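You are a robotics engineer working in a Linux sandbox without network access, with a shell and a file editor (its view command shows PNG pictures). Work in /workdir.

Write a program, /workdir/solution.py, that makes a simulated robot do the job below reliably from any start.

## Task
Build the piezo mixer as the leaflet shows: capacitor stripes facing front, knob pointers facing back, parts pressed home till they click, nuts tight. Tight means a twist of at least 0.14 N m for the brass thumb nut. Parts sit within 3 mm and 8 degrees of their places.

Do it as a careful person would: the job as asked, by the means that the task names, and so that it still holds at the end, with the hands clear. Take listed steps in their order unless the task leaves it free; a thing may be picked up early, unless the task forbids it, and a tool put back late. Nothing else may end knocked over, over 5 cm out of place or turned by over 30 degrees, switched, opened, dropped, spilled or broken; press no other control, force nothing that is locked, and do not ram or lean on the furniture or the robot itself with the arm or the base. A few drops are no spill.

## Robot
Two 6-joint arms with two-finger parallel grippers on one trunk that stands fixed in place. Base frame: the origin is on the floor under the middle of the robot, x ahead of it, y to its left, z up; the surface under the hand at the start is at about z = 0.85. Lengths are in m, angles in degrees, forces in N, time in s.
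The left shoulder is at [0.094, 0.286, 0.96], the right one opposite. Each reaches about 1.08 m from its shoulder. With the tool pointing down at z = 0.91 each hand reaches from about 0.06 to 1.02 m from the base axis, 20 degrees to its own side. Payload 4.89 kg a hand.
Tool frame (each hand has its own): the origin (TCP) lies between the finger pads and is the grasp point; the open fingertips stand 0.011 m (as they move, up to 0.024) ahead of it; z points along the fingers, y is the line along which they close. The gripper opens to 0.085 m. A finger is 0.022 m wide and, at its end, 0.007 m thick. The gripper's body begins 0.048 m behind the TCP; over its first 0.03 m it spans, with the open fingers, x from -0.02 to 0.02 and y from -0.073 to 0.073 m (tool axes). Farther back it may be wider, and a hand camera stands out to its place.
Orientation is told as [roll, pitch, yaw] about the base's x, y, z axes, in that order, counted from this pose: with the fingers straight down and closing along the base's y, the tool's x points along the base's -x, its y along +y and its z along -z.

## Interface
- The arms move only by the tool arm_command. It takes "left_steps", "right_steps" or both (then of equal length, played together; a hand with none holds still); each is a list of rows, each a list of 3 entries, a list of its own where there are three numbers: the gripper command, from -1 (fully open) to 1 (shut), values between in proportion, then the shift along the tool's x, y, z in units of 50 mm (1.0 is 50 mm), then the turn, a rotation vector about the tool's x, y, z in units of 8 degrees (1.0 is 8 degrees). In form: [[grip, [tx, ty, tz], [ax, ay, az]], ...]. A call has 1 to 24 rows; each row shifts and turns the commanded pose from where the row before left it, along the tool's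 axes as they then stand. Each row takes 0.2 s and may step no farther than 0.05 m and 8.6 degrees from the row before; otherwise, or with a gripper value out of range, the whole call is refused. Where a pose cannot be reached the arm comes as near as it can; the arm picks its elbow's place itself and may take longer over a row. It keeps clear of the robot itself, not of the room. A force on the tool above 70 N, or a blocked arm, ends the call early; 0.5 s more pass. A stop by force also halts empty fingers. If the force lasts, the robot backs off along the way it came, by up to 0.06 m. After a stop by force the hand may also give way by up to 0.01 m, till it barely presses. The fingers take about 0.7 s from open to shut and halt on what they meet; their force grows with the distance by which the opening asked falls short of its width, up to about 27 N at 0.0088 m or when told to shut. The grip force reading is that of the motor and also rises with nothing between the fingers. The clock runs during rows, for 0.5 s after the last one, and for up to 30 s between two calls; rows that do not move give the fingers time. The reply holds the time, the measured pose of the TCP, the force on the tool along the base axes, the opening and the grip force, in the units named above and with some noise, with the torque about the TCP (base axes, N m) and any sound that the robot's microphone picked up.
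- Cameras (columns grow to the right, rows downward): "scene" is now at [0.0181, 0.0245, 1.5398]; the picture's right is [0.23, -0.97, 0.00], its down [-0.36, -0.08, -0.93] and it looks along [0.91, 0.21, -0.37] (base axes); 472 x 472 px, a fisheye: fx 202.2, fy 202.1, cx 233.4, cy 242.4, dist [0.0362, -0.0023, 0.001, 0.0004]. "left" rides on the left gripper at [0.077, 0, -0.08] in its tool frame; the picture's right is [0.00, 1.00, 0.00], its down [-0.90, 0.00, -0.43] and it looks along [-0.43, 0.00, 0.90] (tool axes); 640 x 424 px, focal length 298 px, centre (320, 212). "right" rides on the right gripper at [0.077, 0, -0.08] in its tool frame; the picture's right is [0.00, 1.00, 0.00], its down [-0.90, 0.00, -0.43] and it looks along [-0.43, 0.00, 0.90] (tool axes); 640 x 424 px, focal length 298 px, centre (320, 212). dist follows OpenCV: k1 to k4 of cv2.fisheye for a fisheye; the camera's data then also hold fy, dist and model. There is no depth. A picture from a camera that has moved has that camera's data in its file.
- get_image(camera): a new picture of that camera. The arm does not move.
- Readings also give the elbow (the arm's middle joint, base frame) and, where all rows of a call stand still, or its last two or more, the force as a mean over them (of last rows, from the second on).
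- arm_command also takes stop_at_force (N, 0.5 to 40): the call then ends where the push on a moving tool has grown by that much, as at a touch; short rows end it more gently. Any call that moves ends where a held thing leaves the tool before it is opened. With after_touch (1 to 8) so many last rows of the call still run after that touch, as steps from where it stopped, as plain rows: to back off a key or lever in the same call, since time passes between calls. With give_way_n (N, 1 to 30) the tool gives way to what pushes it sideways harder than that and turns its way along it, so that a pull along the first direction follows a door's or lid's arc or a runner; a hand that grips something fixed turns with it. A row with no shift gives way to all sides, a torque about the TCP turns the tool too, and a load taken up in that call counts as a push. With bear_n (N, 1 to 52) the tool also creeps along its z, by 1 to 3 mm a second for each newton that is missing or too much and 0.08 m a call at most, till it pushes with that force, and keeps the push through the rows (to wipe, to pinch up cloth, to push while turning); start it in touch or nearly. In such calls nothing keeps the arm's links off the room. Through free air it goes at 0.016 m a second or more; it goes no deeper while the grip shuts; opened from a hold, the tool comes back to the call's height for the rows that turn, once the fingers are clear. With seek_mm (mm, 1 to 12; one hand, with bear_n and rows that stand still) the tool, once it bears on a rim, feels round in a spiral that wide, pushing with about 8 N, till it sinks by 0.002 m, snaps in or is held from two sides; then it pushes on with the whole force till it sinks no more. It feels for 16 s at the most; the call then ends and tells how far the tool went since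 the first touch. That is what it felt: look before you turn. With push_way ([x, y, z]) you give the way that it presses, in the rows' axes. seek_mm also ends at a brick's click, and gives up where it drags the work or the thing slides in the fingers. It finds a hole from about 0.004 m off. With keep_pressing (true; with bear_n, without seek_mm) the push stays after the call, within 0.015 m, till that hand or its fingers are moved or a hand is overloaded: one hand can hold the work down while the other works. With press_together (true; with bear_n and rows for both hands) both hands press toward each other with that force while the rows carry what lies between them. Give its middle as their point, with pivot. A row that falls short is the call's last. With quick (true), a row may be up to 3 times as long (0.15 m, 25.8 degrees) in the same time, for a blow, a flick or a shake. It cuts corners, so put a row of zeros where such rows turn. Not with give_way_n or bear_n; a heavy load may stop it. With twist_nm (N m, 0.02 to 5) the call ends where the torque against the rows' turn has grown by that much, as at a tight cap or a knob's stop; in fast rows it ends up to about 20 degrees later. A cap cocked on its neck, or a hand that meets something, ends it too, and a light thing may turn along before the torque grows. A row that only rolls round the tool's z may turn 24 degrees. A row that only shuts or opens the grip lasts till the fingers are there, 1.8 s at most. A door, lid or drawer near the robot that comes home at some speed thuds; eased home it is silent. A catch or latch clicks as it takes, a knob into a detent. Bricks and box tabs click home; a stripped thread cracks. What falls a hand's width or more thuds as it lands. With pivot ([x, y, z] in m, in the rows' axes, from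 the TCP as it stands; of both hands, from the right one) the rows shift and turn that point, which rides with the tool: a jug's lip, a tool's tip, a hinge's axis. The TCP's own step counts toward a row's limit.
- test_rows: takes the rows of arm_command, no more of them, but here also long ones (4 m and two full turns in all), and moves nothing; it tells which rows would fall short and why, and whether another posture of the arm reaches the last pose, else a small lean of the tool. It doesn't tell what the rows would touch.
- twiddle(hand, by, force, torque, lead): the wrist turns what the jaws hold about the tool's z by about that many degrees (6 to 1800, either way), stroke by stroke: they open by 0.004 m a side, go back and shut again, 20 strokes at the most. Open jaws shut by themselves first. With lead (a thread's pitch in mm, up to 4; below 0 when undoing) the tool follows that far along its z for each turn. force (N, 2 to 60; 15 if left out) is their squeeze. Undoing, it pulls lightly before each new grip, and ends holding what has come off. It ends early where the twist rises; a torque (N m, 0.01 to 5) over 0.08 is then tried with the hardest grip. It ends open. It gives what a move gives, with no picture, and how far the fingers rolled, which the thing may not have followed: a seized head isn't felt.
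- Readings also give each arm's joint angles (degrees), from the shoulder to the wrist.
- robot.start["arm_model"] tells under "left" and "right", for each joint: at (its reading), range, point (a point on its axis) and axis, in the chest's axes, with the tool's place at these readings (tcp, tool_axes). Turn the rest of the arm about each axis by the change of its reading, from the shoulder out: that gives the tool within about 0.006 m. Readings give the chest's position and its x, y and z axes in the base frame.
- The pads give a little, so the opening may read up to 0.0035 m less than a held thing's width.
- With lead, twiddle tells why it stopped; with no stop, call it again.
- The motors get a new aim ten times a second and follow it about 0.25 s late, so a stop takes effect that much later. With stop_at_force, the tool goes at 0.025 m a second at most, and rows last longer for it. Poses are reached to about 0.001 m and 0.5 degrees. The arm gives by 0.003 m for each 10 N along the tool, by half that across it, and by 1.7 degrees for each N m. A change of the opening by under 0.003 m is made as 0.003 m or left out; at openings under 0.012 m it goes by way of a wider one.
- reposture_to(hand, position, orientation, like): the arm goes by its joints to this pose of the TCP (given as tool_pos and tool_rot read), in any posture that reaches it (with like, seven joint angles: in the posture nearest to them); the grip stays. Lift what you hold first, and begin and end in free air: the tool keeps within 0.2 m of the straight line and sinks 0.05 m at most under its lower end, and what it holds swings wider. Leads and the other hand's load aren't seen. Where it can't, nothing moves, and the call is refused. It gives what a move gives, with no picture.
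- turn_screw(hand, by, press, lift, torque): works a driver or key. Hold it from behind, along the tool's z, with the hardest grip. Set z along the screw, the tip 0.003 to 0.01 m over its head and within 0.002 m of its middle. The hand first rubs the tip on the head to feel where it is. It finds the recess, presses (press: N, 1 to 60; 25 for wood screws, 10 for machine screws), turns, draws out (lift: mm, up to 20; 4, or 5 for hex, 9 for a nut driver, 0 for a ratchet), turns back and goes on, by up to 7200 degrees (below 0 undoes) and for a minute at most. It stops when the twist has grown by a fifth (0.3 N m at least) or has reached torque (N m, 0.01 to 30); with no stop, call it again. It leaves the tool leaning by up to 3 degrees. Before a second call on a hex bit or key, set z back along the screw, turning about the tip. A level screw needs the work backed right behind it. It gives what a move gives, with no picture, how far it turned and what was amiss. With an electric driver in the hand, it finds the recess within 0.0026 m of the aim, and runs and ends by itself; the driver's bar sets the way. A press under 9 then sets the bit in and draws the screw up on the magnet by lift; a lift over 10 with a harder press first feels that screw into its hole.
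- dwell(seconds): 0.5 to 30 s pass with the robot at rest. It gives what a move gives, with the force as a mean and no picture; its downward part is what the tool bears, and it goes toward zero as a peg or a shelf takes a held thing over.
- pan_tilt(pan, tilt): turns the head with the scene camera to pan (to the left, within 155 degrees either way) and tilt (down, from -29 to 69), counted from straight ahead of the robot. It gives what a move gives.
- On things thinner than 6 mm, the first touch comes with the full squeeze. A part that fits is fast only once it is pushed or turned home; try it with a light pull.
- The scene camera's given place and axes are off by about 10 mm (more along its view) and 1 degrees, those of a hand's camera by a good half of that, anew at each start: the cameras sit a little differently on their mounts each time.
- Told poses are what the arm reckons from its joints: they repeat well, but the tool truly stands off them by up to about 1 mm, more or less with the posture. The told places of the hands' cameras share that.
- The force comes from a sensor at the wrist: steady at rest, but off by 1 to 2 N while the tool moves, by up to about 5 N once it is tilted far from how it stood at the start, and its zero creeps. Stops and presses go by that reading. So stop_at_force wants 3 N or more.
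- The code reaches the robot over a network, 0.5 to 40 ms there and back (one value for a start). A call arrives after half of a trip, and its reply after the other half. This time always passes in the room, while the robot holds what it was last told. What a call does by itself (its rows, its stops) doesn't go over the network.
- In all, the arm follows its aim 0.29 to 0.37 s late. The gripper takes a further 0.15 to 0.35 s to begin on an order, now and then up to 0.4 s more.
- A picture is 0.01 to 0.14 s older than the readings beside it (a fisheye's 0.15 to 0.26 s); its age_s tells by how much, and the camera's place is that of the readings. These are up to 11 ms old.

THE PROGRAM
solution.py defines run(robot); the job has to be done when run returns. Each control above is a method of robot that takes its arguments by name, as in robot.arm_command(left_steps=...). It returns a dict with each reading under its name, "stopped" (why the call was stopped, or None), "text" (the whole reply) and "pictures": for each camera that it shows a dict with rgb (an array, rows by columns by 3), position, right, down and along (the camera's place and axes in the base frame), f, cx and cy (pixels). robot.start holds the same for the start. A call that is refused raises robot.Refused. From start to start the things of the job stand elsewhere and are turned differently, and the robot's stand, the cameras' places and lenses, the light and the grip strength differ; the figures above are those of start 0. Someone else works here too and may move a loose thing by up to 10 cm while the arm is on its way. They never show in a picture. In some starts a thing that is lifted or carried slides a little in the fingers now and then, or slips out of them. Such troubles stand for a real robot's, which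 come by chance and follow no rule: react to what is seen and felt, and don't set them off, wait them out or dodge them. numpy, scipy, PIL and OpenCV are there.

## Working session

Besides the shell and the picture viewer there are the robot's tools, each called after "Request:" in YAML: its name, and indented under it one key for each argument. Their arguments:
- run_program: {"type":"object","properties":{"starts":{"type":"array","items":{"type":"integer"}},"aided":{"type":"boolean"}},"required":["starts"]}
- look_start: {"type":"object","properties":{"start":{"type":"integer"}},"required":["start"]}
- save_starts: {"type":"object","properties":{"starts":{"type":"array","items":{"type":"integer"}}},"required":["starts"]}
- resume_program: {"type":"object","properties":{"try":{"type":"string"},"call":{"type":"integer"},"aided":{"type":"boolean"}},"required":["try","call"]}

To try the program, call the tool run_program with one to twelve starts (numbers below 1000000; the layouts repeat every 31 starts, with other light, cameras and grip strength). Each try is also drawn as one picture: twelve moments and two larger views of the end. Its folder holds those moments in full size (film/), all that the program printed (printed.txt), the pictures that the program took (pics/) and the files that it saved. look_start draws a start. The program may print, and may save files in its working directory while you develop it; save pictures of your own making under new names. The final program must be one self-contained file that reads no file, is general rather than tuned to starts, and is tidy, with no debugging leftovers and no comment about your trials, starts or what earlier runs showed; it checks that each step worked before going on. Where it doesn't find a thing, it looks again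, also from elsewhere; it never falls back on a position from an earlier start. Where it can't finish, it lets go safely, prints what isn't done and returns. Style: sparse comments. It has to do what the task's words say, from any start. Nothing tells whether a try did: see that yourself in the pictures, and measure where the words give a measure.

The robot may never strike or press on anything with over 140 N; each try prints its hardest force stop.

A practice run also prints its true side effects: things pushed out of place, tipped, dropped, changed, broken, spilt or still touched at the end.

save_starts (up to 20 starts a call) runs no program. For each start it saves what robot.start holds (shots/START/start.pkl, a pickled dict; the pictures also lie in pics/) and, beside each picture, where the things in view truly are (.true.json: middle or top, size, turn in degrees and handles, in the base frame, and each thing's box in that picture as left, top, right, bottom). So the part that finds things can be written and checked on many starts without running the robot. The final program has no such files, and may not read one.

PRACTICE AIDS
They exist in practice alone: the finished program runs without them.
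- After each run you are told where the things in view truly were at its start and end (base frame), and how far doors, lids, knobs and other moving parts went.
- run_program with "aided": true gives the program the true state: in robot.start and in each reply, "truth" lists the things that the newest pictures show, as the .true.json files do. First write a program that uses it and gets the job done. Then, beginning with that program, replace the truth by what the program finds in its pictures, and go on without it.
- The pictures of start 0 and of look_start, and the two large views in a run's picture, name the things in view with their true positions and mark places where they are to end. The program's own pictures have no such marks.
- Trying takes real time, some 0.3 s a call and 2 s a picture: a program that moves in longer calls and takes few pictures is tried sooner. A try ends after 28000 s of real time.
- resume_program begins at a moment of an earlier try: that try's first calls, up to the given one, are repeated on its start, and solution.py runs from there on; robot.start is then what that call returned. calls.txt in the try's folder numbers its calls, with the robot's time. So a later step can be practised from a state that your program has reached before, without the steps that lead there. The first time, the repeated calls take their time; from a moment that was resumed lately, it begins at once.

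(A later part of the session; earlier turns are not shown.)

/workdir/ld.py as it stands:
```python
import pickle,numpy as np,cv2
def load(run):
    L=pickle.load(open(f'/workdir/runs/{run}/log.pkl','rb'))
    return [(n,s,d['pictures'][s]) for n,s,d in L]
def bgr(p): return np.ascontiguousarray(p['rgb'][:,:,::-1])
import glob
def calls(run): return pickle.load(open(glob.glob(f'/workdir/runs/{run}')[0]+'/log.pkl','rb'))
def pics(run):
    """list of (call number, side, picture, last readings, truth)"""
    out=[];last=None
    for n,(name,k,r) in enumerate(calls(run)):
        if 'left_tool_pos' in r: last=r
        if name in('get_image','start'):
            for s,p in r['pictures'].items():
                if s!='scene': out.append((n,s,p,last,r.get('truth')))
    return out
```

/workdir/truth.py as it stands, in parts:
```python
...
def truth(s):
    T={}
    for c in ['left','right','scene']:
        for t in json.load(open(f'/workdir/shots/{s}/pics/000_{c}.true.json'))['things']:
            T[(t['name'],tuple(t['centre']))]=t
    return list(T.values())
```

Request:
run_program:
  starts: [0,1,2,3,4,5,6,7,8,9,10,11]
  aided: true

```text
start 0: the program ran to its end; ended at 14 s after 13 calls; force stops 0; side effects: none; picture: runs/008_start0/film.png
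truly, at the start (base frame, m): mixer chassis middle [0.643, 0.18, 0.887], turned -3.0 degrees; mixer panel middle [0.899, 0.227, 0.872], turned -90.0 degrees; block battery middle [0.571, 0.449, 0.859], turned -119.0 degrees; purple capacitor middle [0.719, 0.518, 0.873], turned -90.0 degrees; purple capacitor middle [0.647, 0.375, 0.861], turned 18.0 degrees; orange output module middle [0.528, 0.385, 0.862], turned -73.0 degrees; red channel card middle [0.55, 0.538, 0.856], turned -160.0 degrees; yellow channel card middle [0.582, 0.313, 0.856], turned -106.0 degrees; green channel card middle [0.739, 0.335, 0.856], turned 3.0 degrees; blue channel card middle [0.868, 0.509, 0.856], turned 119.0 degrees; brass thumb nut middle [0.63, 0.041, 0.855], turned 75.0 degrees; brass thumb nut middle [0.62, -0.042, 0.855], turned -121.0 degrees; brass thumb nut middle [0.692, 0.069, 0.855], turned -129.0 degrees; brass thumb nut middle [0.68, -0.054, 0.855], turned -77.0 degrees; red level knob middle [0.75, 0.059, 0.858], turned 28.0 degrees; yellow level knob middle [0.793, -0.032, 0.858], turned 167.0 degrees
truly, at the end (base frame, m): mixer chassis middle [0.643, 0.18, 0.887], turned -3.0 degrees; mixer panel middle [0.899, 0.227, 0.872], turned -90.0 degrees; block battery middle [0.571, 0.449, 0.859], turned -119.0 degrees; purple capacitor middle [0.719, 0.518, 0.873], turned -90.0 degrees; purple capacitor middle [0.647, 0.375, 0.861], turned 18.0 degrees; orange output module middle [0.528, 0.385, 0.862], turned -73.0 degrees; red channel card middle [0.55, 0.538, 0.856], turned -160.0 degrees; yellow channel card middle [0.582, 0.313, 0.856], turned -106.0 degrees; green channel card middle [0.739, 0.335, 0.856], turned 3.0 degrees; blue channel card middle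 [0.868, 0.509, 0.856], turned 119.0 degrees; brass thumb nut middle [0.63, 0.041, 0.855], turned 75.0 degrees; brass thumb nut middle [0.62, -0.042, 0.855], turned -121.0 degrees; brass thumb nut middle [0.692, 0.069, 0.855], turned -129.0 degrees; brass thumb nut middle [0.68, -0.054, 0.855], turned -77.0 degrees; red level knob middle [0.75, 0.059, 0.858], turned 28.0 degrees; blue level knob middle [0.721, -0.06, 0.858], turned -20.0 degrees
real 25 cpu 1 from 18:23:16

start 1: the program ran to its end; ended at 15 s after 13 calls; force stops 0; side effects: none; picture: runs/008_start1/film.png
truly, at the start (base frame, m): mixer chassis middle [0.545, 0.287, 0.887], turned 24.0 degrees; mixer panel middle [0.787, 0.331, 0.872], turned -91.0 degrees; block battery middle [0.864, 0.571, 0.859], turned 175.0 degrees; purple capacitor middle [0.619, 0.522, 0.873], turned -90.0 degrees; orange output module middle [0.548, 0.546, 0.862], turned 5.0 degrees; red channel card middle [0.587, 0.67, 0.856], turned -66.0 degrees; yellow channel card middle [0.764, 0.51, 0.856], turned -24.0 degrees; blue channel card middle [0.786, 0.667, 0.856], turned -40.0 degrees; brass thumb nut middle [0.58, 0.124, 0.855], turned -72.0 degrees; brass thumb nut middle [0.478, 0.111, 0.855], turned -77.0 degrees; brass thumb nut middle [0.654, 0.131, 0.855], turned -139.0 degrees; brass thumb nut middle [0.593, 0.076, 0.855], turned -68.0 degrees; red level knob middle [0.66, 0.077, 0.858], turned 23.0 degrees; yellow level knob middle [0.814, 0.122, 0.858], turned -141.0 degrees; green level knob middle [0.721, 0.151, 0.858], turned -85.0 degrees; blue level knob middle [0.708, 0.067, 0.858], turned -48.0 degrees
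truly, at the end (base frame, m): mixer chassis middle [0.545, 0.287, 0.887], turned 24.0 degrees; mixer panel middle [0.787, 0.331, 0.872], turned -91.0 degrees; block battery middle [0.864, 0.571, 0.859], turned 175.0 degrees; purple capacitor middle [0.619, 0.618, 0.873], turned -90.0 degrees; purple capacitor middle [0.619, 0.522, 0.873], turned -90.0 degrees; orange output module middle [0.548, 0.546, 0.862], turned 5.0 degrees; yellow channel card middle [0.764, 0.51, 0.856], turned -24.0 degrees; blue channel card middle [0.786, 0.667, 0.856], turned -40.0 degrees; brass thumb nut middle [0.58, 0.124, 0.855], turned -72.0 degrees; brass thumb nut middle [0.478, 0.111, 0.855], turned -77.0 degrees; brass thumb nut middle [0.654, 0.131, 0.855], turned -139.0 degrees; brass thumb nut middle [0.593, 0.076, 0.855], turned -68.0 degrees; red level knob middle [0.66, 0.077, 0.858], turned 23.0 degrees; yellow level knob middle [0.814, 0.122, 0.858], turned -141.0 degrees; green level knob middle [0.721, 0.151, 0.858], turned -85.0 degrees; blue level knob middle [0.708, 0.067, 0.858], turned -48.0 degrees
real 26 cpu 1 from 18:23:58

start 2: the program ran to its end; ended at 14 s after 13 calls; force stops 0; side effects: none; picture: runs/008_start2/film.png
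truly, at the start (base frame, m): mixer chassis middle [0.691, 0.172, 0.887], turned -174.0 degrees; mixer panel middle [0.941, 0.188, 0.872], turned -87.0 degrees; purple capacitor middle [0.769, 0.468, 0.873], turned -90.0 degrees; purple capacitor middle [0.764, 0.303, 0.861], turned -67.0 degrees; orange output module middle [0.64, 0.392, 0.862], turned 20.0 degrees; red channel card middle [0.673, 0.528, 0.856], turned 84.0 degrees; yellow channel card middle [0.707, 0.343, 0.856], turned 8.0 degrees; green channel card middle [0.625, 0.325, 0.856], turned -143.0 degrees; blue channel card middle [0.951, 0.456, 0.856], turned 21.0 degrees; brass thumb nut middle [0.657, -0.014, 0.855], turned -58.0 degrees; brass thumb nut middle [0.716, -0.047, 0.855], turned -88.0 degrees; brass thumb nut middle [0.805, -0.084, 0.855], turned -76.0 degrees; red level knob middle [0.732, -0.093, 0.858], turned -47.0 degrees; yellow level knob middle [0.904, -0.064, 0.858], turned -124.0 degrees; green level knob middle [0.766, -0.03, 0.858], turned -107.0 degrees; blue level knob middle [0.821, -0.154, 0.858], turned 155.0 degrees
truly, at the end (base frame, m): mixer chassis middle [0.691, 0.172, 0.887], turned -174.0 degrees; mixer panel middle [0.941, 0.188, 0.872], turned -87.0 degrees; block battery middle [0.764, 0.526, 0.859], turned 27.0 degrees; purple capacitor middle [0.769, 0.468, 0.873], turned -90.0 degrees; purple capacitor middle [0.764, 0.303, 0.861], turned -67.0 degrees; orange output module middle [0.64, 0.392, 0.862], turned 20.0 degrees; red channel card middle [0.673, 0.528, 0.856], turned 84.0 degrees; yellow channel card middle [0.707, 0.343, 0.856], turned 8.0 degrees; green channel card middle [0.625, 0.325, 0.856], turned -143.0 degrees; brass thumb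 nut middle [0.761, 0.053, 0.855], turned -83.0 degrees; brass thumb nut middle [0.657, -0.014, 0.855], turned -58.0 degrees; brass thumb nut middle [0.716, -0.047, 0.855], turned -88.0 degrees; red level knob middle [0.732, -0.093, 0.858], turned -47.0 degrees; blue level knob middle [0.821, -0.154, 0.858], turned 155.0 degrees
real 28 cpu 1 from 18:22:34

start 3: the program ran to its end; ended at 14 s after 13 calls; force stops 0; side effects: none; picture: runs/008_start3/film.png
truly, at the start (base frame, m): mixer chassis middle [0.727, 0.167, 0.887], turned -88.0 degrees; mixer panel middle [0.899, 0.232, 0.871], turned 90.0 degrees; block battery middle [0.862, 0.408, 0.859], turned 143.0 degrees; purple capacitor middle [0.718, 0.502, 0.873], turned -96.0 degrees; purple capacitor middle [0.615, 0.347, 0.861], turned -164.0 degrees; orange output module middle [0.759, 0.562, 0.862], turned 109.0 degrees; red channel card middle [0.939, 0.455, 0.856], turned -129.0 degrees; yellow channel card middle [0.602, 0.284, 0.856], turned -97.0 degrees; green channel card middle [0.749, 0.33, 0.856], turned -88.0 degrees; blue channel card middle [0.6, 0.131, 0.856], turned 128.0 degrees; brass thumb nut middle [0.602, 0.074, 0.855], turned -62.0 degrees; brass thumb nut middle [0.614, 0.004, 0.855], turned -6.0 degrees; brass thumb nut middle [0.72, -0.021, 0.855], turned 167.0 degrees; brass thumb nut middle [0.683, -0.064, 0.855], turned -84.0 degrees; red level knob middle [0.831, -0.083, 0.858], turned -67.0 degrees; yellow level knob middle [0.764, -0.086, 0.858], turned -24.0 degrees
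truly, at the end (base frame, m): mixer chassis middle [0.727, 0.167, 0.887], turned -88.0 degrees; mixer panel middle [0.899, 0.232, 0.871], turned 90.0 degrees; block battery middle [0.862, 0.408, 0.859], turned 143.0 degrees; purple capacitor middle [0.718, 0.502, 0.873], turned -96.0 degrees; purple capacitor middle [0.615, 0.347, 0.861], turned -164.0 degrees; orange output module middle [0.759, 0.562, 0.862], turned 109.0 degrees; yellow channel card middle [0.602, 0.284, 0.856], turned -97.0 degrees; green channel card middle [0.749, 0.33, 0.856], turned -88.0 degrees; blue channel card middle [0.6, 0.131, 0.856], turned 128.0 degrees; brass thumb nut middle [0.602, 0.074, 0.855], turned -62.0 degrees; brass thumb nut middle [0.614, 0.004, 0.855], turned -6.0 degrees; brass thumb nut middle [0.683, -0.064, 0.855], turned -84.0 degrees; yellow level knob middle [0.764, -0.086, 0.858], turned -24.0 degrees; sponge middle [0.7, -0.43, 0.866]
real 25 cpu 1 from 18:23:15

start 4: the program ran to its end; ended at 14 s after 13 calls; force stops 0; side effects: none; picture: runs/008_start4/film.png
truly, at the start (base frame, m): mixer chassis middle [0.634, 0.27, 0.887], turned -151.0 degrees; mixer panel middle [0.891, 0.269, 0.872], turned -87.0 degrees; block battery middle [0.885, 0.585, 0.859], turned 75.0 degrees; purple capacitor middle [0.719, 0.568, 0.873], turned -90.0 degrees; purple capacitor middle [0.719, 0.472, 0.873], turned -90.0 degrees; orange output module middle [0.551, 0.449, 0.862], turned 9.0 degrees; red channel card middle [0.622, 0.466, 0.856], turned -104.0 degrees; yellow channel card middle [0.888, 0.439, 0.856], turned -156.0 degrees; green channel card middle [0.954, 0.45, 0.856], turned 66.0 degrees; blue channel card middle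 [0.723, 0.636, 0.856], turned -149.0 degrees; brass thumb nut middle [0.647, 0.089, 0.855], turned -118.0 degrees; brass thumb nut middle [0.725, 0.027, 0.855], turned -79.0 degrees; brass thumb nut middle [0.764, 0.1, 0.855], turned -102.0 degrees; brass thumb nut middle [0.646, 0.017, 0.855], turned 171.0 degrees; red level knob middle [0.775, 0.022, 0.858], turned -61.0 degrees; yellow level knob middle [0.862, 0.072, 0.858], turned -65.0 degrees
truly, at the end (base frame, m): mixer chassis middle [0.634, 0.27, 0.887], turned -151.0 degrees; mixer panel middle [0.891, 0.269, 0.872], turned -87.0 degrees; block battery middle [0.885, 0.585, 0.859], turned 75.0 degrees; purple capacitor middle [0.719, 0.568, 0.873], turned -90.0 degrees; purple capacitor middle [0.719, 0.472, 0.873], turned -90.0 degrees; orange output module middle [0.551, 0.449, 0.862], turned 9.0 degrees; red channel card middle [0.622, 0.466, 0.856], turned -104.0 degrees; yellow channel card middle [0.888, 0.439, 0.856], turned -156.0 degrees; blue channel card middle [0.723, 0.636, 0.856], turned -149.0 degrees; brass thumb nut middle [0.647, 0.089, 0.855], turned -118.0 degrees; brass thumb nut middle [0.725, 0.027, 0.855], turned -79.0 degrees; brass thumb nut middle [0.764, 0.1, 0.855], turned -102.0 degrees; brass thumb nut middle [0.646, 0.017, 0.855], turned 171.0 degrees; red level knob middle [0.775, 0.022, 0.858], turned -61.0 degrees; green level knob middle [0.722, 0.095, 0.858], turned 157.0 degrees; blue level knob middle [0.689, -0.061, 0.858], turned -17.0 degrees
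real 30 cpu 1 from 18:22:33

start 5: the program ran to its end; ended at 14 s after 13 calls; force stops 0; side effects: none; picture: runs/008_start5/film.png
truly, at the start (base frame, m): mixer chassis middle [0.604, 0.165, 0.887], turned -54.0 degrees; mixer panel middle [0.845, 0.162, 0.872], turned -90.0 degrees; block battery middle [0.584, 0.557, 0.859], turned 26.0 degrees; purple capacitor middle [0.712, 0.457, 0.873], turned -93.0 degrees; purple capacitor middle [0.708, 0.361, 0.873], turned -93.0 degrees; orange output module middle [0.501, 0.358, 0.862], turned -16.0 degrees; red channel card middle [0.471, 0.469, 0.856], turned -74.0 degrees; yellow channel card middle [0.75, 0.553, 0.856], turned -139.0 degrees; green channel card middle [0.573, 0.372, 0.856], turned 95.0 degrees; blue channel card middle [0.894, 0.384, 0.856], turned 63.0 degrees; brass thumb nut middle [0.649, -0.013, 0.855], turned -86.0 degrees; brass thumb nut middle [0.588, -0.09, 0.855], turned -59.0 degrees; brass thumb nut middle [0.588, -0.024, 0.855], turned -70.0 degrees; brass thumb nut middle [0.706, -0.072, 0.855], turned 131.0 degrees; red level knob middle [0.756, -0.082, 0.858], turned -41.0 degrees; yellow level knob middle [0.828, -0.045, 0.858], turned -169.0 degrees
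truly, at the end (base frame, m): mixer chassis middle [0.604, 0.165, 0.887], turned -54.0 degrees; mixer panel middle [0.845, 0.162, 0.872], turned -90.0 degrees; block battery middle [0.584, 0.557, 0.859], turned 26.0 degrees; purple capacitor middle [0.712, 0.457, 0.873], turned -93.0 degrees; purple capacitor middle [0.708, 0.361, 0.873], turned -93.0 degrees; orange output module middle [0.501, 0.358, 0.862], turned -16.0 degrees; red channel card middle [0.471, 0.469, 0.856], turned -74.0 degrees; green channel card middle [0.573, 0.372, 0.856], turned 95.0 degrees; blue channel card middle [0.894, 0.384, 0.856], turned 63.0 degrees; brass thumb nut middle [0.649, -0.013, 0.855], turned -86.0 degrees; brass thumb nut middle [0.588, -0.09, 0.855], turned -59.0 degrees; brass thumb nut middle [0.588, -0.024, 0.855], turned -70.0 degrees; brass thumb nut middle [0.706, -0.072, 0.855], turned 131.0 degrees; red level knob middle [0.756, -0.082, 0.858], turned -41.0 degrees; blue level knob middle [0.668, -0.161, 0.858], turned -35.0 degrees; sponge middle [0.65, -0.43, 0.866]
real 25 cpu 1 from 18:23:16

start 6: the program ran to its end; ended at 14 s after 13 calls; force stops 0; side effects: none; picture: runs/008_start6/film.png
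truly, at the start (base frame, m): mixer chassis middle [0.516, 0.15, 0.887], turned -3.0 degrees; mixer panel middle [0.748, 0.175, 0.872], turned -90.0 degrees; block battery middle [0.632, 0.346, 0.859], turned -162.0 degrees; purple capacitor middle [0.462, 0.469, 0.873], turned -90.0 degrees; purple capacitor middle [0.463, 0.373, 0.873], turned -90.0 degrees; orange output module middle [0.607, 0.478, 0.862], turned 63.0 degrees; red channel card middle [0.605, 0.538, 0.856], turned -161.0 degrees; yellow channel card middle [0.743, 0.505, 0.856], turned 94.0 degrees; green channel card middle [0.727, 0.377, 0.856], turned -103.0 degrees; blue channel card middle [0.752, 0.436, 0.856], turned 85.0 degrees; brass thumb nut middle [0.506, -0.031, 0.855], turned -113.0 degrees; brass thumb nut middle [0.551, 0.001, 0.855], turned 115.0 degrees; brass thumb nut middle [0.592, -0.025, 0.855], turned -92.0 degrees; brass thumb nut middle [0.616, 0.017, 0.855], turned -105.0 degrees; red level knob middle [0.688, -0.1, 0.858], turned -63.0 degrees; yellow level knob middle [0.763, -0.036, 0.858], turned 28.0 degrees
truly, at the end (base frame, m): mixer chassis middle [0.516, 0.15, 0.887], turned -3.0 degrees; mixer panel middle [0.748, 0.175, 0.872], turned -90.0 degrees; block battery middle [0.632, 0.346, 0.859], turned -162.0 degrees; purple capacitor middle [0.462, 0.469, 0.873], turned -90.0 degrees; purple capacitor middle [0.463, 0.373, 0.873], turned -90.0 degrees; orange output module middle [0.607, 0.478, 0.862], turned 63.0 degrees; red channel card middle [0.605, 0.538, 0.856], turned -161.0 degrees; yellow channel card middle [0.743, 0.505, 0.856], turned 94.0 degrees; green channel card middle [0.727, 0.377, 0.856], turned -103.0 degrees; blue channel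 card middle [0.752, 0.436, 0.856], turned 85.0 degrees; brass thumb nut middle [0.506, -0.031, 0.855], turned -113.0 degrees; brass thumb nut middle [0.551, 0.001, 0.855], turned 115.0 degrees; brass thumb nut middle [0.592, -0.025, 0.855], turned -92.0 degrees; brass thumb nut middle [0.616, 0.017, 0.855], turned -105.0 degrees; red level knob middle [0.688, -0.1, 0.858], turned -63.0 degrees; green level knob middle [0.6, -0.069, 0.858], turned -121.0 degrees
real 28 cpu 1 from 18:22:33

start 7: the program ran to its end; ended at 13 s after 13 calls; force stops 0; side effects: none; picture: runs/008_start7/film.png
truly, at the start (base frame, m): mixer chassis middle [0.641, 0.165, 0.887], turned 69.0 degrees; mixer panel middle [0.893, 0.162, 0.872], turned -91.0 degrees; block battery middle [0.639, 0.431, 0.859], turned -23.0 degrees; purple capacitor middle [0.741, 0.459, 0.873], turned -94.0 degrees; purple capacitor middle [0.734, 0.363, 0.873], turned -95.0 degrees; orange output module middle [0.919, 0.35, 0.862], turned -11.0 degrees; red channel card middle [0.895, 0.518, 0.856], turned 7.0 degrees; yellow channel card middle [0.768, 0.455, 0.871], turned 173.0 degrees; green channel card middle [0.992, 0.434, 0.856], turned 67.0 degrees; blue channel card middle [0.772, 0.53, 0.856], turned -41.0 degrees; brass thumb nut middle [0.686, -0.022, 0.855], turned -92.0 degrees; brass thumb nut middle [0.6, -0.042, 0.855], turned -109.0 degrees; brass thumb nut middle [0.746, -0.013, 0.855], turned -98.0 degrees; brass thumb nut middle [0.649, -0.074, 0.855], turned -70.0 degrees; red level knob middle [0.732, -0.074, 0.858], turned 151.0 degrees; yellow level knob middle [0.778, -0.051, 0.858], turned -171.0 degrees
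truly, at the end (base frame, m): mixer chassis middle [0.641, 0.165, 0.887], turned 69.0 degrees; mixer panel middle [0.893, 0.162, 0.872], turned -91.0 degrees; block battery middle [0.639, 0.431, 0.859], turned -23.0 degrees; purple capacitor middle [0.741, 0.459, 0.873], turned -94.0 degrees; purple capacitor middle [0.734, 0.363, 0.873], turned -95.0 degrees; red channel card middle [0.895, 0.518, 0.856], turned 7.0 degrees; yellow channel card middle [0.768, 0.455, 0.871], turned 173.0 degrees; blue channel card middle [0.772, 0.53, 0.856], turned -41.0 degrees; brass thumb nut middle [0.686, -0.022, 0.855], turned -92.0 degrees; brass thumb nut middle [0.6, -0.042, 0.855], turned -109.0 degrees; brass thumb nut middle [0.649, -0.074, 0.855], turned -70.0 degrees; red level knob middle [0.732, -0.074, 0.858], turned 151.0 degrees; blue level knob middle [0.667, -0.14, 0.858], turned -39.0 degrees; sponge middle [0.7, -0.43, 0.866]
real 23 cpu 1 from 18:24:00

start 8: the program ran to its end; ended at 14 s after 13 calls; force stops 0; side effects: none; picture: runs/008_start8/film.png
truly, at the start (base frame, m): mixer chassis middle [0.72, 0.275, 0.887], turned -90.0 degrees; mixer panel middle [0.898, 0.275, 0.872], turned -90.0 degrees; block battery middle [0.858, 0.452, 0.859], turned -92.0 degrees; purple capacitor middle [0.719, 0.568, 0.873], turned -90.0 degrees; purple capacitor middle [0.719, 0.472, 0.873], turned -90.0 degrees; orange output module middle [0.851, 0.638, 0.862], turned -32.0 degrees; red channel card middle [0.583, 0.61, 0.856], turned 10.0 degrees; yellow channel card middle [0.543, 0.515, 0.856], turned -15.0 degrees; green channel card middle [0.568, 0.4, 0.856], turned -164.0 degrees; blue channel card middle [0.576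, 0.288, 0.856], turned 62.0 degrees; brass thumb nut middle [0.638, 0.09, 0.855], turned -77.0 degrees; brass thumb nut middle [0.654, 0.048, 0.855], turned 125.0 degrees; brass thumb nut middle [0.77, 0.084, 0.855], turned -107.0 degrees; brass thumb nut middle [0.624, -0.005, 0.855], turned -77.0 degrees; red level knob middle [0.774, 0.019, 0.858], turned -30.0 degrees; yellow level knob middle [0.873, 0.092, 0.858], turned -176.0 degrees
truly, at the end (base frame, m): mixer chassis middle [0.72, 0.275, 0.887], turned -90.0 degrees; mixer panel middle [0.898, 0.275, 0.872], turned -90.0 degrees; block battery middle [0.858, 0.452, 0.859], turned -92.0 degrees; purple capacitor middle [0.719, 0.568, 0.873], turned -90.0 degrees; purple capacitor middle [0.719, 0.472, 0.873], turned -90.0 degrees; orange output module middle [0.851, 0.638, 0.862], turned -32.0 degrees; yellow channel card middle [0.543, 0.515, 0.856], turned -15.0 degrees; green channel card middle [0.568, 0.4, 0.856], turned -164.0 degrees; blue channel card middle [0.576, 0.288, 0.856], turned 62.0 degrees; brass thumb nut middle [0.638, 0.09, 0.855], turned -77.0 degrees; brass thumb nut middle [0.654, 0.048, 0.855], turned 125.0 degrees; brass thumb nut middle [0.624, -0.005, 0.855], turned -77.0 degrees; yellow level knob middle [0.873, 0.092, 0.858], turned -176.0 degrees; large black knob middle [0.942, 0.037, 0.858], turned -107.0 degrees; sponge middle [0.7, -0.33, 0.866]
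real 25 cpu 1 from 18:23:17

start 9: the program ran to its end; ended at 14 s after 13 calls; force stops 0; side effects: none; picture: runs/008_start9/film.png
truly, at the start (base frame, m): mixer chassis middle [0.712, 0.166, 0.887], turned -91.0 degrees; mixer panel middle [0.898, 0.175, 0.872], turned -90.0 degrees; block battery middle [0.619, 0.431, 0.859], turned -127.0 degrees; purple capacitor middle [0.709, 0.451, 0.873], turned -87.0 degrees; purple capacitor middle [0.714, 0.355, 0.873], turned -87.0 degrees; orange output module middle [0.625, 0.37, 0.862], turned -82.0 degrees; red channel card middle [0.755, 0.545, 0.856], turned 8.0 degrees; yellow channel card middle [0.742, 0.437, 0.868], turned 3.0 degrees; green channel card middle [0.875, 0.457, 0.856], turned 88.0 degrees; blue channel card middle [0.872, 0.546, 0.856], turned -99.0 degrees; brass thumb nut middle [0.637, -0.004, 0.855], turned 20.0 degrees; brass thumb nut middle [0.571, -0.076, 0.855], turned -102.0 degrees; brass thumb nut middle [0.732, -0.009, 0.855], turned -81.0 degrees; brass thumb nut middle [0.596, 0.068, 0.855], turned -85.0 degrees; red level knob middle [0.693, -0.051, 0.858], turned -32.0 degrees; yellow level knob middle [0.875, -0.065, 0.858], turned -161.0 degrees
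truly, at the end (base frame, m): mixer chassis middle [0.712, 0.166, 0.887], turned -91.0 degrees; mixer panel middle [0.898, 0.175, 0.872], turned -90.0 degrees; block battery middle [0.619, 0.431, 0.859], turned -127.0 degrees; purple capacitor middle [0.709, 0.451, 0.873], turned -87.0 degrees; purple capacitor middle [0.714, 0.355, 0.873], turned -87.0 degrees; orange output module middle [0.625, 0.37, 0.862], turned -82.0 degrees; red channel card middle [0.755, 0.545, 0.856], turned 8.0 degrees; yellow channel card middle [0.742, 0.437, 0.868], turned 3.0 degrees; green channel card middle [0.875, 0.457, 0.856], turned 88.0 degrees; blue channel card middle [0.872, 0.546, 0.856], turned -99.0 degrees; brass thumb nut middle [0.637, -0.004, 0.855], turned 20.0 degrees; brass thumb nut middle [0.571, -0.076, 0.855], turned -102.0 degrees; brass thumb nut middle [0.732, -0.009, 0.855], turned -81.0 degrees; brass thumb nut middle [0.596, 0.068, 0.855], turned -85.0 degrees; red level knob middle [0.693, -0.051, 0.858], turned -32.0 degrees; blue level knob middle [0.664, -0.136, 0.858], turned -49.0 degrees
real 27 cpu 1 from 18:22:34

start 10: the program ran to its end; ended at 13 s after 13 calls; force stops 0; side effects: none; picture: runs/008_start10/film.png
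truly, at the start (base frame, m): mixer chassis middle [0.703, 0.183, 0.887], turned -130.0 degrees; mixer panel middle [0.945, 0.153, 0.872], turned -92.0 degrees; block battery middle [0.996, 0.341, 0.859], turned -69.0 degrees; purple capacitor middle [0.776, 0.476, 0.873], turned -90.0 degrees; purple capacitor middle [0.775, 0.38, 0.873], turned -90.0 degrees; orange output module middle [0.701, 0.382, 0.862], turned 136.0 degrees; red channel card middle [0.824, 0.544, 0.856], turned 128.0 degrees; yellow channel card middle [0.677, 0.504, 0.856], turned 110.0 degrees; green channel card middle [0.602, 0.381, 0.856], turned -96.0 degrees; blue channel card middle [0.963, 0.449, 0.856], turned 145.0 degrees; brass thumb nut middle [0.683, -0.039, 0.855], turned -121.0 degrees; brass thumb nut middle [0.736, -0.049, 0.855], turned -118.0 degrees; brass thumb nut middle [0.736, -0.004, 0.855], turned -17.0 degrees; brass thumb nut middle [0.803, -0.035, 0.855], turned -76.0 degrees; red level knob middle [0.882, -0.071, 0.858], turned -56.0 degrees; yellow level knob middle [0.898, -0.014, 0.858], turned -161.0 degrees
truly, at the end (base frame, m): mixer chassis middle [0.703, 0.183, 0.887], turned -130.0 degrees; mixer panel middle [0.945, 0.153, 0.872], turned -92.0 degrees; purple capacitor middle [0.776, 0.476, 0.873], turned -90.0 degrees; purple capacitor middle [0.775, 0.38, 0.873], turned -90.0 degrees; orange output module middle [0.701, 0.382, 0.862], turned 136.0 degrees; red channel card middle [0.824, 0.544, 0.856], turned 128.0 degrees; yellow channel card middle [0.677, 0.504, 0.856], turned 110.0 degrees; green channel card middle [0.602, 0.381, 0.856], turned -96.0 degrees; brass thumb nut middle [0.683, -0.039, 0.855], turned -121.0 degrees;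 brass thumb nut middle [0.736, -0.049, 0.855], turned -118.0 degrees; brass thumb nut middle [0.736, -0.004, 0.855], turned -17.0 degrees; red level knob middle [0.882, -0.071, 0.858], turned -56.0 degrees; blue level knob middle [0.777, -0.103, 0.858], turned 96.0 degrees; large black knob middle [0.901, -0.13, 0.858], turned -149.0 degrees
real 23 cpu 1 from 18:24:00

start 11: the program ran to its end; ended at 13 s after 13 calls; force stops 0; side effects: none; picture: runs/008_start11/film.png
truly, at the start (base frame, m): mixer chassis middle [0.43, 0.169, 0.887], turned -17.0 degrees; mixer panel middle [0.737, 0.146, 0.872], turned -91.0 degrees; block battery middle [0.754, 0.359, 0.859], turned -154.0 degrees; purple capacitor middle [0.567, 0.489, 0.873], turned -82.0 degrees; purple capacitor middle [0.581, 0.394, 0.873], turned -82.0 degrees; orange output module middle [0.613, 0.437, 0.868], turned -175.0 degrees; red channel card middle [0.5, 0.42, 0.856], turned 96.0 degrees; yellow channel card middle [0.788, 0.432, 0.856], turned 150.0 degrees; green channel card middle [0.659, 0.301, 0.856], turned -102.0 degrees; blue channel card middle [0.743, 0.518, 0.856], turned -72.0 degrees; brass thumb nut middle [0.43, 0.003, 0.855], turned -72.0 degrees; brass thumb nut middle [0.511, 0.003, 0.855], turned -80.0 degrees; brass thumb nut middle [0.532, -0.044, 0.855], turned -116.0 degrees; brass thumb nut middle [0.546, -0.093, 0.855], turned -112.0 degrees; red level knob middle [0.614, -0.019, 0.858], turned -54.0 degrees; yellow level knob middle [0.618, 0.024, 0.858], turned -163.0 degrees
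truly, at the end (base frame, m): mixer chassis middle [0.43, 0.169, 0.887], turned -17.0 degrees; mixer panel middle [0.737, 0.146, 0.872], turned -91.0 degrees; block battery middle [0.754, 0.359, 0.859], turned -154.0 degrees; purple capacitor middle [0.567, 0.489, 0.873], turned -82.0 degrees; purple capacitor middle [0.581, 0.394, 0.873], turned -82.0 degrees; orange output module middle [0.613, 0.437, 0.868], turned -175.0 degrees; red channel card middle [0.5, 0.42, 0.856], turned 96.0 degrees; yellow channel card middle [0.788, 0.432, 0.856], turned 150.0 degrees; green channel card middle [0.659, 0.301, 0.856], turned -102.0 degrees; blue channel card middle [0.743, 0.518, 0.856], turned -72.0 degrees; brass thumb nut middle [0.43, 0.003, 0.855], turned -72.0 degrees; brass thumb nut middle [0.511, 0.003, 0.855], turned -80.0 degrees; brass thumb nut middle [0.532, -0.044, 0.855], turned -116.0 degrees; brass thumb nut middle [0.546, -0.093, 0.855], turned -112.0 degrees; red level knob middle [0.614, -0.019, 0.858], turned -54.0 degrees; yellow level knob middle [0.618, 0.024, 0.858], turned -163.0 degrees
real 24 cpu 1 from 18:23:58
```

```bash
cd /workdir
cat mont.py; cat > tmp/t.py <<'E'
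from dev import *
P=pics('008_start7')[2:]
ims=[bgr(p) for n,s,p,l,t in P]
cv2.imwrite('tmp/a.png',np.vstack([np.hstack([ims[i],ims[i+3]]) for i in (2,1,0)]))
E
PYTHONPATH=/workdir:$PYTHONPATH python tmp/t.py
```

```text
import sys,cv2,numpy as np
def mont(files,out,cols=2,scale=1.0,crop=None,label=True):
    ims=[]
    for f in files:
        im=cv2.imread(f) if isinstance(f,str) else f
        if crop: im=im[crop[1]:crop[3],crop[0]:crop[2]]
        im=cv2.resize(im,None,fx=scale,fy=scale,interpolation=cv2.INTER_CUBIC if scale>1 else cv2.INTER_AREA)
        if label and isinstance(f,str): cv2.putText(im,'/'.join(f.split('/')[-3:]),(3,12),0,0.4,(0,255,255),1)
        ims.append(im)
    h=max(i.shape[0] for i in ims);w=max(i.shape[1] for i in ims)
    rows=(len(ims)+cols-1)//cols
    M=np.zeros((rows*h,cols*w,3),np.uint8)
    for k,i in enumerate(ims): M[k//cols*h:k//cols*h+i.shape[0],k%cols*w:k%cols*w+i.shape[1]]=i
    cv2.imwrite(out,M)
if __name__=='__main__':
    out=sys.argv[1];cols=int(sys.argv[2]);sc=float(sys.argv[3])
    a=sys.argv[4:];crop=None
    if a[0].startswith('c='): crop=[int(x) for x in a[0][2:].split(',')];a=a[1:]
    mont(a,out,cols,sc,crop)
```

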